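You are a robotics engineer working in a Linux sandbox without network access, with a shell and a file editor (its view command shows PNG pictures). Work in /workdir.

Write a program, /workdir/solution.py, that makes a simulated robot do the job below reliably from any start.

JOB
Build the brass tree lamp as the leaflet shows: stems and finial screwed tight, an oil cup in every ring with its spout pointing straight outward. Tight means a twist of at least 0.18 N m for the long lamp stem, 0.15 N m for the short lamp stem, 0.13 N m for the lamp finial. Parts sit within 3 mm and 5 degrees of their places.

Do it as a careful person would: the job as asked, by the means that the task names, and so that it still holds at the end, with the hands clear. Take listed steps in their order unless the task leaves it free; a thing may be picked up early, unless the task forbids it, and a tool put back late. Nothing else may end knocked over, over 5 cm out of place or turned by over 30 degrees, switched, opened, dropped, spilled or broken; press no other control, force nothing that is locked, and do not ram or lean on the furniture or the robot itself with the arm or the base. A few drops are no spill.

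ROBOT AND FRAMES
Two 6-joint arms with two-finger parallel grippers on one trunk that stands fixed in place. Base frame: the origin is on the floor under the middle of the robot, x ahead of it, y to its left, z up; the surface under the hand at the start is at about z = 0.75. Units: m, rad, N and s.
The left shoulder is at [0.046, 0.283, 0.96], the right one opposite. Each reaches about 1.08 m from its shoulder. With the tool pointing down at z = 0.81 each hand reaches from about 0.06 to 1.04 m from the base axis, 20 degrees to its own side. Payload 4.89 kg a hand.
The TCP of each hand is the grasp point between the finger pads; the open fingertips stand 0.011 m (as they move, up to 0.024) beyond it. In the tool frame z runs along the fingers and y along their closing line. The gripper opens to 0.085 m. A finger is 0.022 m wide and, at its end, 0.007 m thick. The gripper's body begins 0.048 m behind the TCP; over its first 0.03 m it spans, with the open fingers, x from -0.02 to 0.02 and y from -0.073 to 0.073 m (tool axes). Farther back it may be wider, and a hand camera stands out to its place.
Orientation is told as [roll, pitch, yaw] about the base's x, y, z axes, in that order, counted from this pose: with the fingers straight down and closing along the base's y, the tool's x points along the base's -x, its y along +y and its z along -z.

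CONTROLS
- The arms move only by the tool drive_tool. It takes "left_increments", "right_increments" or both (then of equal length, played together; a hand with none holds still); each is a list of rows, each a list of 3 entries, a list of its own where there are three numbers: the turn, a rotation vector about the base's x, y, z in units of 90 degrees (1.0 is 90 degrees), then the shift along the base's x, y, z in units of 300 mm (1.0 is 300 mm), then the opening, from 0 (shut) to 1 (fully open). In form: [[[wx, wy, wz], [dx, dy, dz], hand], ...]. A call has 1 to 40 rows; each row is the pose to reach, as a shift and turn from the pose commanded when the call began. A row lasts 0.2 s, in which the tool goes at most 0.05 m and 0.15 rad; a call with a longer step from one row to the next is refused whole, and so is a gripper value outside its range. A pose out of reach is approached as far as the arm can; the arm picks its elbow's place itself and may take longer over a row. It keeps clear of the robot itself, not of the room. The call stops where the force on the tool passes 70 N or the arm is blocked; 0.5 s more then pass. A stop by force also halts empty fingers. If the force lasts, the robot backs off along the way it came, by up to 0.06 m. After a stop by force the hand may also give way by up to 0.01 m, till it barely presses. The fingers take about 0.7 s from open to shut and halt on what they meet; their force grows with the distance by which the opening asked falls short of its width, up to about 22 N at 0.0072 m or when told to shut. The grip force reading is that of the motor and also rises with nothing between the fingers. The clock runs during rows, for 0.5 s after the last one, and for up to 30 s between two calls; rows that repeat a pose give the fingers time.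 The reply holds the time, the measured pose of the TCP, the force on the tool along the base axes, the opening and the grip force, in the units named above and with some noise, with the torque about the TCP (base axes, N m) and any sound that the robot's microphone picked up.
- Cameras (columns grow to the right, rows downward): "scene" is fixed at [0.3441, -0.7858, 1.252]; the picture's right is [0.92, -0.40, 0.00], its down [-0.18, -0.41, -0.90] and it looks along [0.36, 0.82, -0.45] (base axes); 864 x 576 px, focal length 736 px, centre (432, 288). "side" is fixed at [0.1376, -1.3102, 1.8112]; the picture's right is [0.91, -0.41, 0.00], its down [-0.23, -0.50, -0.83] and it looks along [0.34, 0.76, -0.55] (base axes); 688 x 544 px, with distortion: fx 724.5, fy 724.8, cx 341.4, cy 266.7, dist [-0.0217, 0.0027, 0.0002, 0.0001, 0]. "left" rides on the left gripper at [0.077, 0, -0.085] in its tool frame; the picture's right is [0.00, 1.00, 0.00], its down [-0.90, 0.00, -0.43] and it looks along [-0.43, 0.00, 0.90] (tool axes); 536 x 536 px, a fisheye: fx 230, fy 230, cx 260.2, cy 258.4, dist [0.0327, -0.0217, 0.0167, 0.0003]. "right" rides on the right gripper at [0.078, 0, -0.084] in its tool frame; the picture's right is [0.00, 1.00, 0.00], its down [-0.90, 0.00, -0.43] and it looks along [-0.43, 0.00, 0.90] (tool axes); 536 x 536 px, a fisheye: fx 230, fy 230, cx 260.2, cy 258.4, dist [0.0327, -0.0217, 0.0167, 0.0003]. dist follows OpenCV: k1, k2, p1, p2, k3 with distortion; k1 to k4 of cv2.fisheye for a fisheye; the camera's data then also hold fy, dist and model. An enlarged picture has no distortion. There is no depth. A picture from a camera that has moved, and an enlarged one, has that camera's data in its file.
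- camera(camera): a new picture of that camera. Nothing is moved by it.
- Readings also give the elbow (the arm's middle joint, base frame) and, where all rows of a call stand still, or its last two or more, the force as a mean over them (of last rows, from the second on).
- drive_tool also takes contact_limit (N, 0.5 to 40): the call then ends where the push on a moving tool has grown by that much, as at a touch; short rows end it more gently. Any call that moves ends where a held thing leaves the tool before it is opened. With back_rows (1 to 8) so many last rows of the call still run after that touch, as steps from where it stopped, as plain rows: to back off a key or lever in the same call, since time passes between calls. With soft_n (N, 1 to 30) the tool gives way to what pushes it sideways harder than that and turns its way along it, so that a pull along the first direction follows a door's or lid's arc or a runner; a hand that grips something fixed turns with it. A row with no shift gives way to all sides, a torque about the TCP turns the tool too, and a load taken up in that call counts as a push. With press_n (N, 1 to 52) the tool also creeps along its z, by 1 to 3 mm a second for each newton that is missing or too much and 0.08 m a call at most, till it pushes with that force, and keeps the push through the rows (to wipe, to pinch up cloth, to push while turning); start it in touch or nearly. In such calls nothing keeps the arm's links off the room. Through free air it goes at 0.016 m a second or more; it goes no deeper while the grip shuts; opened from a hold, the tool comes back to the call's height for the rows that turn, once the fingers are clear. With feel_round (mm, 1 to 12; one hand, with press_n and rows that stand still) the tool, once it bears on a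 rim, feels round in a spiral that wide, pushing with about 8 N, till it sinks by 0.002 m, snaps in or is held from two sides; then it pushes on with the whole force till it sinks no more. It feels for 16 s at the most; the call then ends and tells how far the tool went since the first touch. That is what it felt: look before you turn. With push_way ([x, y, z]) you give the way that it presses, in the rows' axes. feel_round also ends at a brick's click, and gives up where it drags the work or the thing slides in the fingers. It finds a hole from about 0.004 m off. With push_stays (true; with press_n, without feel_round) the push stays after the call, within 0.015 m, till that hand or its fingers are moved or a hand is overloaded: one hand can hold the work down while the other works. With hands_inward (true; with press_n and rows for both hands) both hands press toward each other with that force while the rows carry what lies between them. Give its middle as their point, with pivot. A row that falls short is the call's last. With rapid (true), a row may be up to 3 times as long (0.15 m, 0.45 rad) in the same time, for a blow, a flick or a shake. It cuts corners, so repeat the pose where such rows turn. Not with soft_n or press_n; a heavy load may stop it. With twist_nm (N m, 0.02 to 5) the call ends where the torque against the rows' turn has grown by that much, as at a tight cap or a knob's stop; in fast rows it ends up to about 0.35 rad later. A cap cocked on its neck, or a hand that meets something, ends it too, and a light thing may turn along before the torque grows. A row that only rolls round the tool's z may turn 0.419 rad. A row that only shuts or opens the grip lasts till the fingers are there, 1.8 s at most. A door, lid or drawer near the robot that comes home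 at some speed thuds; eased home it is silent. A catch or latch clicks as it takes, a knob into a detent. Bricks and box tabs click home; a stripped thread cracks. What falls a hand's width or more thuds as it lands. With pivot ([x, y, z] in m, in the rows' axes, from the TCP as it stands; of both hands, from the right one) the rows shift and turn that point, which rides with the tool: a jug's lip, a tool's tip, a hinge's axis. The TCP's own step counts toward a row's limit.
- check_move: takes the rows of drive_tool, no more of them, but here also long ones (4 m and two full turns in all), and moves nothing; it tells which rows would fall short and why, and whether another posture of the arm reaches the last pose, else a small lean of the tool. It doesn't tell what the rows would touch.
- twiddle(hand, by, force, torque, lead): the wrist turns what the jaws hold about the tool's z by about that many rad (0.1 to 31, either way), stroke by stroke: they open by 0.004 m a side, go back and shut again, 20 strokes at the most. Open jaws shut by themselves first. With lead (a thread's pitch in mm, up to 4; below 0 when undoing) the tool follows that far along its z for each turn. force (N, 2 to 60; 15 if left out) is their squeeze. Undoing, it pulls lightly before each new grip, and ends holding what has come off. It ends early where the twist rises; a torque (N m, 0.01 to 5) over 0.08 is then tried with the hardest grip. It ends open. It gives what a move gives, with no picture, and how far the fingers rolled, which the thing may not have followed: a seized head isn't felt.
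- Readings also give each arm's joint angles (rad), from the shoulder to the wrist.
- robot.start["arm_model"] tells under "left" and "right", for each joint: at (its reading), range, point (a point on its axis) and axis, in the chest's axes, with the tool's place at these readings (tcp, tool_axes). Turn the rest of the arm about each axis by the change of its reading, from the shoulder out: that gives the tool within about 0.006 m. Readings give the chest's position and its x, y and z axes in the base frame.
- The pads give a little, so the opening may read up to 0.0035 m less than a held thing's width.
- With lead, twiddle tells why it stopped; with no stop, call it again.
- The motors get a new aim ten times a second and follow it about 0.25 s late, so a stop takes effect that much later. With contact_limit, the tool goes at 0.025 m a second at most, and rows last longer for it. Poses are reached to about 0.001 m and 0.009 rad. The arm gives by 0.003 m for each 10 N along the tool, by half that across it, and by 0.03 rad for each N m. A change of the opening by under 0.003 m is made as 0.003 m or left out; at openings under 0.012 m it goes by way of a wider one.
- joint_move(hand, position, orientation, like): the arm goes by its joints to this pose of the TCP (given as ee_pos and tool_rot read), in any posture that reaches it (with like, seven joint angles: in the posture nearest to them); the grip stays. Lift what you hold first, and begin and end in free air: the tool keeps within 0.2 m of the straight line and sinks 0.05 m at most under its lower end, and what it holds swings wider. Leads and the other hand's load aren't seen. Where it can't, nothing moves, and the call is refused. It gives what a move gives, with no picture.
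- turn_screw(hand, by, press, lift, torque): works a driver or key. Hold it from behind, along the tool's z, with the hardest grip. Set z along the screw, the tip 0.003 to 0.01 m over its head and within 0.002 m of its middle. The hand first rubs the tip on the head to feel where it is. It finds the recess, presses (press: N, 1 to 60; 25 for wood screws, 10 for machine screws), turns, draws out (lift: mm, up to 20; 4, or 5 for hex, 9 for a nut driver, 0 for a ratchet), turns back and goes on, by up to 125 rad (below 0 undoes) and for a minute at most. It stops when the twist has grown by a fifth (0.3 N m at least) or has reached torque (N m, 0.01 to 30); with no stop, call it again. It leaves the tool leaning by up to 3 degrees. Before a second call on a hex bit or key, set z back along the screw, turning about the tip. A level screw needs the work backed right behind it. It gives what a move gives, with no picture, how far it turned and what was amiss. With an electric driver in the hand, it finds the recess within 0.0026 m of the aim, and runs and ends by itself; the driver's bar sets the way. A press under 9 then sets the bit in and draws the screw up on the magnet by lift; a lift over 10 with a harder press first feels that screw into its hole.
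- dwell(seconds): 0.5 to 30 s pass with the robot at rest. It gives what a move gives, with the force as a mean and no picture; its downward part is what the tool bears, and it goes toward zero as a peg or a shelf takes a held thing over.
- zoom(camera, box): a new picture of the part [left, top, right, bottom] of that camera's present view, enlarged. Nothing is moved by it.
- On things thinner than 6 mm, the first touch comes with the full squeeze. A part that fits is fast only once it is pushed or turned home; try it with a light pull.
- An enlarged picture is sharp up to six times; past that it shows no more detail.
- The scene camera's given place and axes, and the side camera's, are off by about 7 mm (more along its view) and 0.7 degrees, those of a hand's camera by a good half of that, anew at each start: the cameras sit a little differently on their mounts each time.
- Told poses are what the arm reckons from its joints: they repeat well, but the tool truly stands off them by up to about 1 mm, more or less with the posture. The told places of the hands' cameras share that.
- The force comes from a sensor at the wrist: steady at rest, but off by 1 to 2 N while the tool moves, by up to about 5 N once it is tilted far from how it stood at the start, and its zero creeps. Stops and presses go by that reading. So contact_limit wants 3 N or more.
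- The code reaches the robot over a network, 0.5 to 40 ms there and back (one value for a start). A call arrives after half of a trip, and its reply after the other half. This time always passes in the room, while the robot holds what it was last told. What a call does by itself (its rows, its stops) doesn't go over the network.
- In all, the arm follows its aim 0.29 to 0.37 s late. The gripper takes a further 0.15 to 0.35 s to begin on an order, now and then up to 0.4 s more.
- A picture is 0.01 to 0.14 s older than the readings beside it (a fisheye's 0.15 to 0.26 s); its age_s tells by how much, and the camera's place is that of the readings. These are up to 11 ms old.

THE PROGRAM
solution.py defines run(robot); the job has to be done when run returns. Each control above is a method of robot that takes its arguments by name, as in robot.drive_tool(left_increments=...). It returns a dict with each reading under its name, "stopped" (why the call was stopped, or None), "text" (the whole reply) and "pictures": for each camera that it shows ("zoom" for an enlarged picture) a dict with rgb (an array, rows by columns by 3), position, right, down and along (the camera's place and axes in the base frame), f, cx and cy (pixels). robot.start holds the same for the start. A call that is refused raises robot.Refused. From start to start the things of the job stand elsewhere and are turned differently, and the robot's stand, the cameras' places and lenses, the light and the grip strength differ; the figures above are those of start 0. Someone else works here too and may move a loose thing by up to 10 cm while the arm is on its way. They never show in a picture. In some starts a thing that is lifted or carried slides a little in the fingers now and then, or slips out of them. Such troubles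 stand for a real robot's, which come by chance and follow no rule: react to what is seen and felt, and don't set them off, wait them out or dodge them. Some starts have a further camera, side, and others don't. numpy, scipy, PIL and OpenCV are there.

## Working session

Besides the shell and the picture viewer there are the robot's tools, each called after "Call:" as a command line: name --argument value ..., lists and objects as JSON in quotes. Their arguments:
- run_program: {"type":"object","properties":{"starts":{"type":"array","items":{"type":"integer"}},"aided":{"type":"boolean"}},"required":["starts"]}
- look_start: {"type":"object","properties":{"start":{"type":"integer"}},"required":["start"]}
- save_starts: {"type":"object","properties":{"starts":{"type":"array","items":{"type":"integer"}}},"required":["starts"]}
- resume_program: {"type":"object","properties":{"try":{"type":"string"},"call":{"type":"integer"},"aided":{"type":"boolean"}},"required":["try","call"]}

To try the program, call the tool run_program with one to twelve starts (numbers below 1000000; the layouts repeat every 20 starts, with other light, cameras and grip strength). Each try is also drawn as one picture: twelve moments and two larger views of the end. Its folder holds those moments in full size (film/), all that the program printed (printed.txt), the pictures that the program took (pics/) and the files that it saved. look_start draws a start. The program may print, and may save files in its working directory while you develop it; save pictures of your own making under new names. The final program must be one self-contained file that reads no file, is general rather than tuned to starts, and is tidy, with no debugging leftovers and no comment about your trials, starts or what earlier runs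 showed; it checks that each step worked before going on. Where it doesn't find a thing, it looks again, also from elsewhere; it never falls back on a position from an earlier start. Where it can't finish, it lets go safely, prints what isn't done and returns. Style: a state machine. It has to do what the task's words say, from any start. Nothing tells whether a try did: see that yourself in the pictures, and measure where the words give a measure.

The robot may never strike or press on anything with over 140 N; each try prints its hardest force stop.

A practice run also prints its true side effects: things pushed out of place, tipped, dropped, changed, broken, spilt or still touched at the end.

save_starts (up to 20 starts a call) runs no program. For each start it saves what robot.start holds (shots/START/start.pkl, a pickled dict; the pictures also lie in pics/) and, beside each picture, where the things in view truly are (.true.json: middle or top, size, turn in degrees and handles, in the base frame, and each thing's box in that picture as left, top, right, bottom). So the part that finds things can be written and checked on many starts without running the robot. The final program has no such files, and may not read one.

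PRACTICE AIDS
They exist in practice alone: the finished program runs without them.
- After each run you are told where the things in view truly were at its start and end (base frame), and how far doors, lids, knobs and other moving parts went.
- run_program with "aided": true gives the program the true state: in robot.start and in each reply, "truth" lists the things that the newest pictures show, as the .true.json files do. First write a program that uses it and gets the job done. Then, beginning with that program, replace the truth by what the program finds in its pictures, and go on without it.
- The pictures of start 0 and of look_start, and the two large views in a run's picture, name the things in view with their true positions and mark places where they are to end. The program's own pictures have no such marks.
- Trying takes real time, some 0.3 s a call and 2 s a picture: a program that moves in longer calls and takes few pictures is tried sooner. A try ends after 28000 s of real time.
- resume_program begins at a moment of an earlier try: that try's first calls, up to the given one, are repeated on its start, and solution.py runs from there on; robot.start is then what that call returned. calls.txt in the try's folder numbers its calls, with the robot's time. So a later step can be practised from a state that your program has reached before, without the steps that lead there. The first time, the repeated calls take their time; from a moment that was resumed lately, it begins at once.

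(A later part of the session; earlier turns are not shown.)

View /workdir/v/final050_top.png

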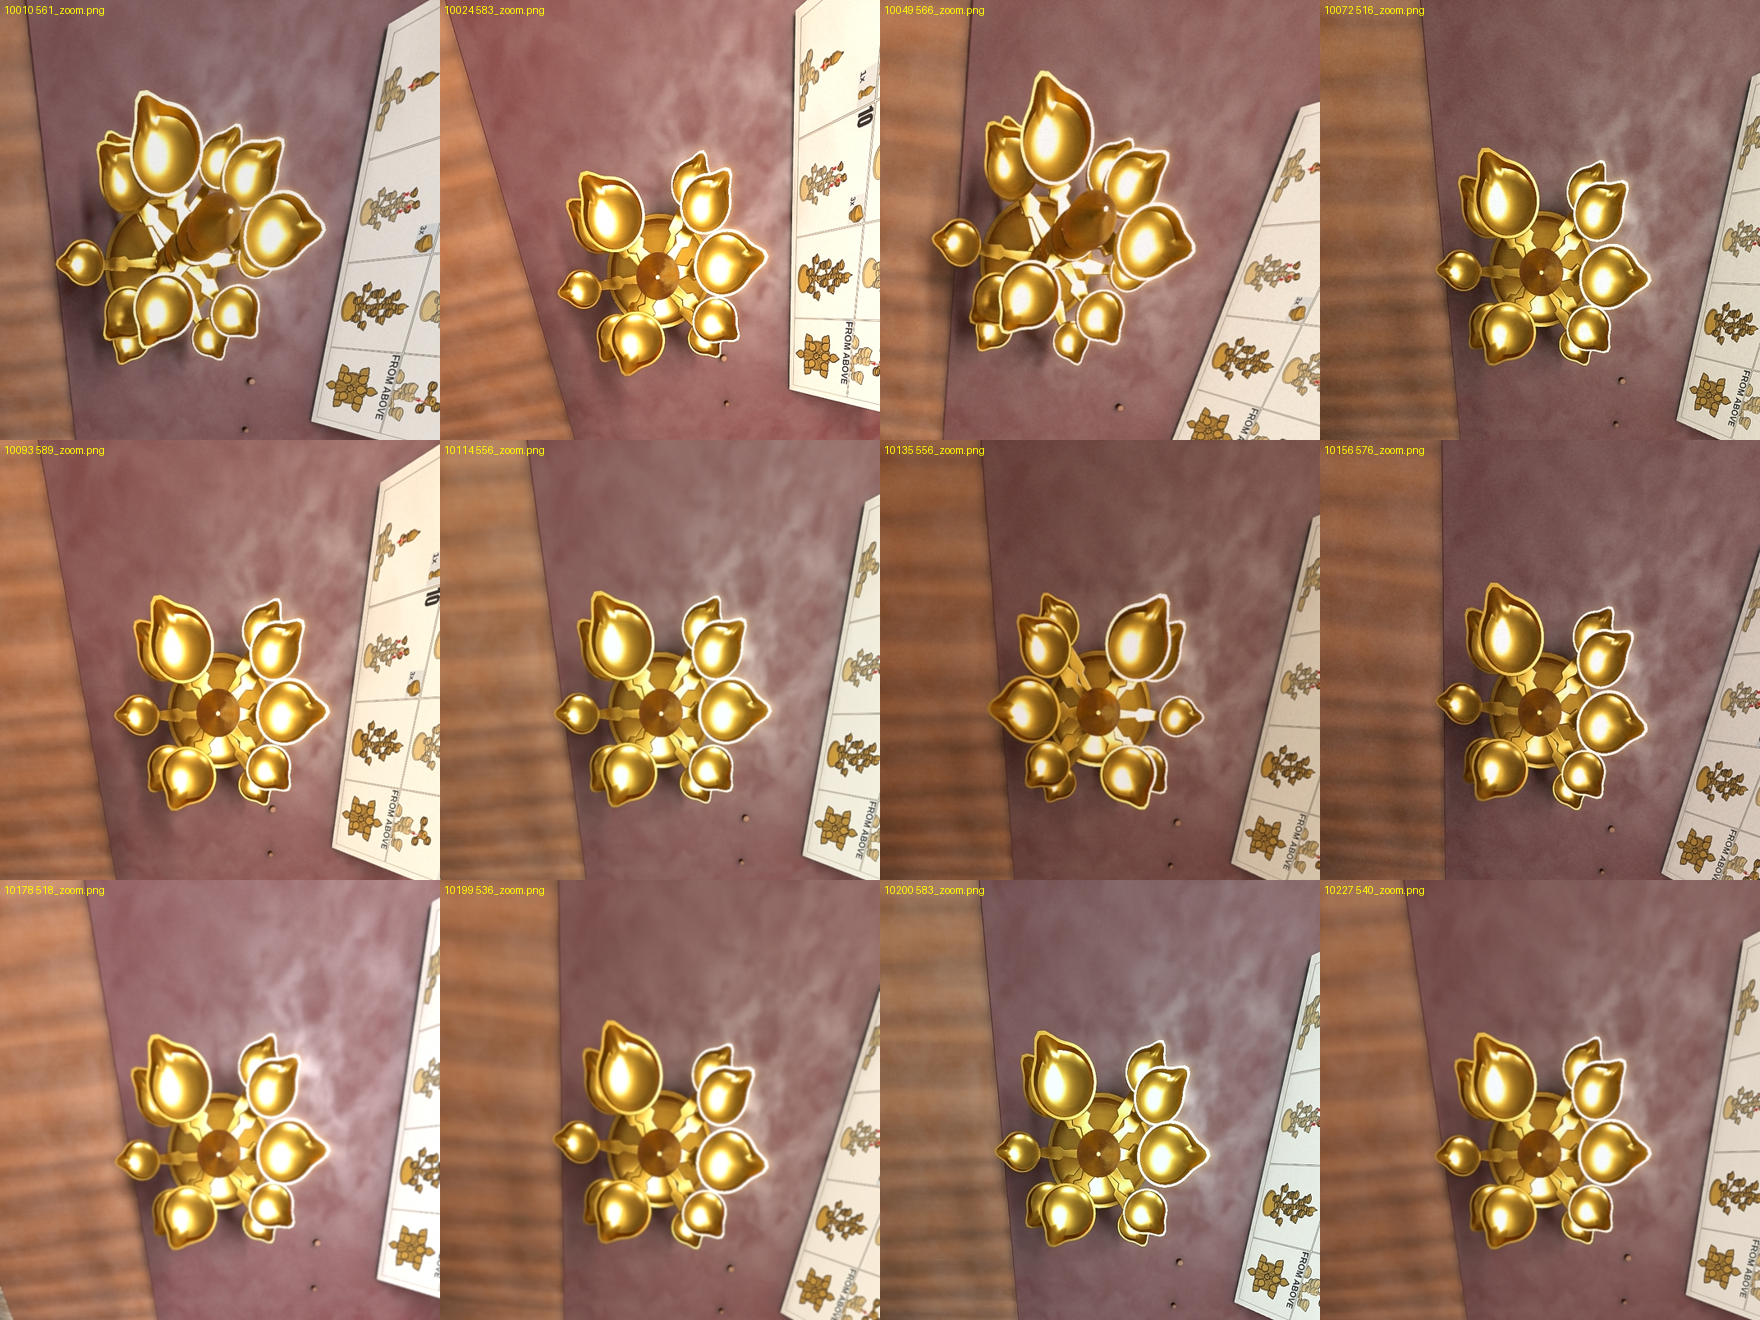

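View /workdir/v/final050_side.png

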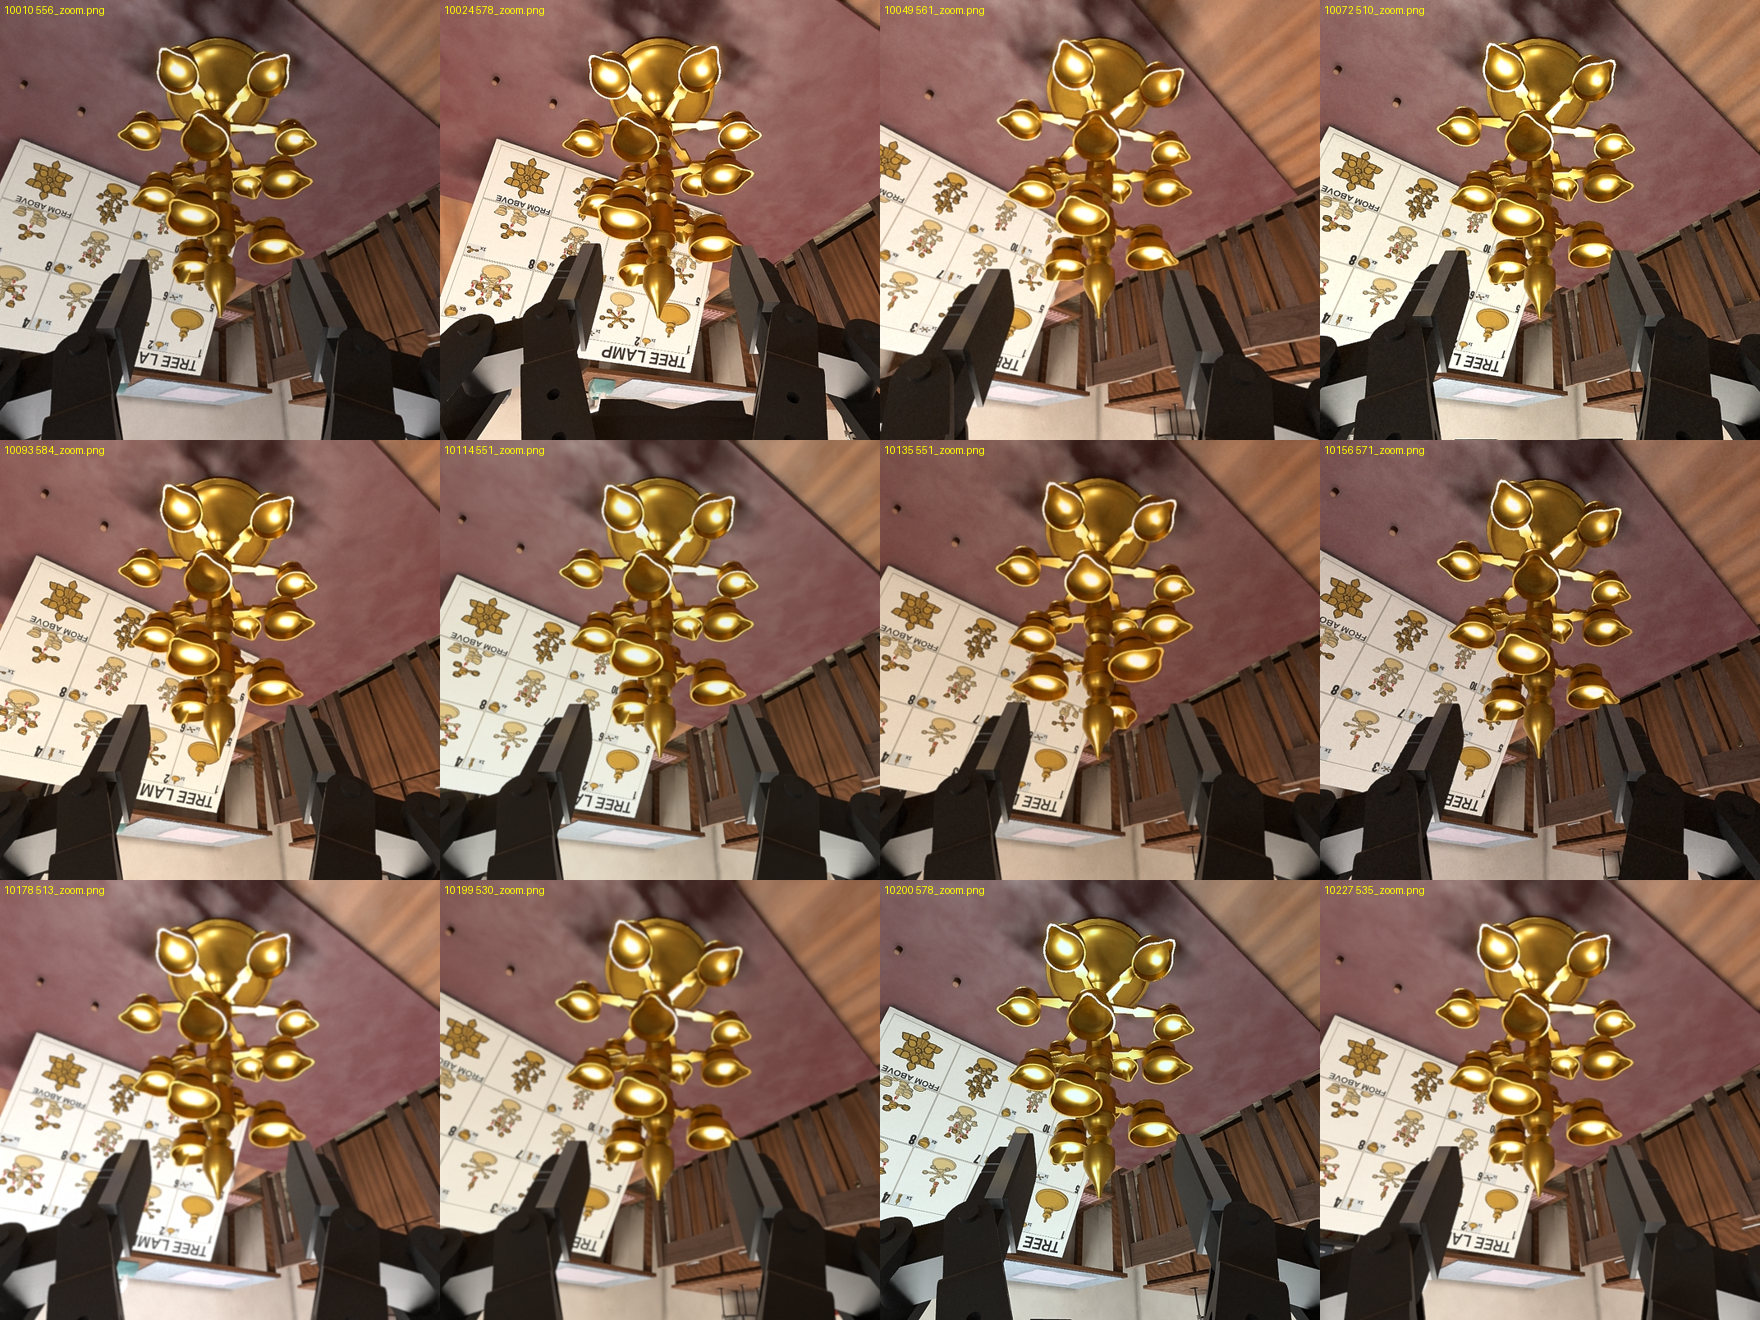

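```bash
cd /workdir && cat exp/zp.py; awk '$2>640 && $2<1150 && ($4=="zoom"||$4=="twiddle")' runs/050_start10200/calls.txt | tr '\n' ';'
```

```text
import sys,glob,cv2,numpy as np,json
run=glob.glob(f'/workdir/runs/{sys.argv[1]}*')[0]
calls=[int(l.split()[0]) for l in open(run+'/calls.txt') if l.split()[-1]=='zoom']
pics=sorted(glob.glob(run+"/pics/*_zoom.png"),key=lambda p:int(p.split("/")[-1].split("_")[0]))
lo,hi=int(sys.argv[2]),int(sys.argv[3]); S=int(sys.argv[4]) if len(sys.argv)>4 else 520
print(len(calls),len(pics))
T=[]
for c,p in zip(calls,pics):
    if lo<=c<=hi:
        im=cv2.imread(p); k=S/max(im.shape[:2]); im=cv2.resize(im,None,fx=k,fy=k,interpolation=cv2.INTER_AREA)
        t=np.zeros((S,S,3),np.uint8); t[:im.shape[0],:im.shape[1]]=im[:S,:S]; cv2.putText(t,str(c),(5,22),0,.8,(255,255,255),2); T.append(t)
        print(c,p.split('/')[-1],json.load(open(p[:-3]+'json'))['position'])
n=3 if len(T)!=4 else 2
while len(T)%n: T.append(np.zeros_like(T[0]))
cv2.imwrite('/workdir/v/z.png',np.vstack([np.hstack(T[i:i+n]) for i in range(0,len(T),n)]))
192 646.3 s zoom;197 661.1 s zoom;204 675.3 s zoom;206 681.4 s zoom;211 693.9 s zoom;218 708.0 s zoom;220 712.5 s zoom;225 725.1 s zoom;232 739.3 s zoom;235 751.4 s zoom;240 765.7 s zoom;246 781.8 s zoom;248 786.2 s zoom;253 797.4 s zoom;260 814.6 s zoom;262 819.5 s zoom;267 830.4 s zoom;274 847.9 s zoom;277 864.3 s zoom;279 870.6 s zoom;284 883.3 s zoom;292 899.4 s zoom;294 904.5 s zoom;296 909.8 s zoom;298 915.0 s zoom;300 921.3 s zoom;302 932.7 s zoom;307 946.6 s zoom;315 962.9 s zoom;320 976.1 s zoom;325 1053.1 s twiddle;330 1087.1 s twiddle;344 1134.5 s twiddle;347 1138.6 s zoom;349 1142.0 s zoom;351 1147.7 s zoom;
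```

View /workdir/runs/050_start10200/film.png

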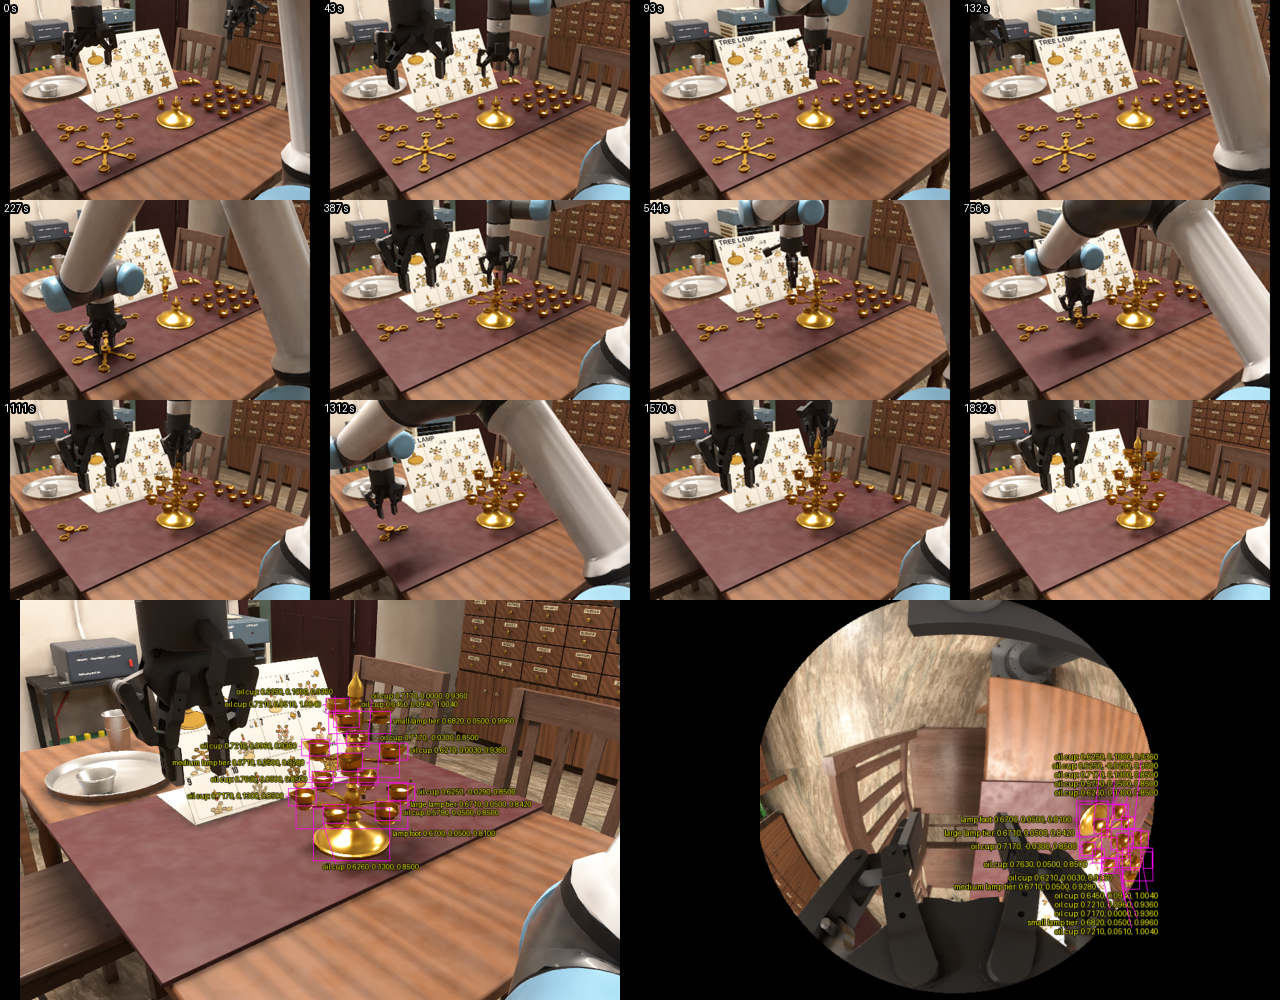

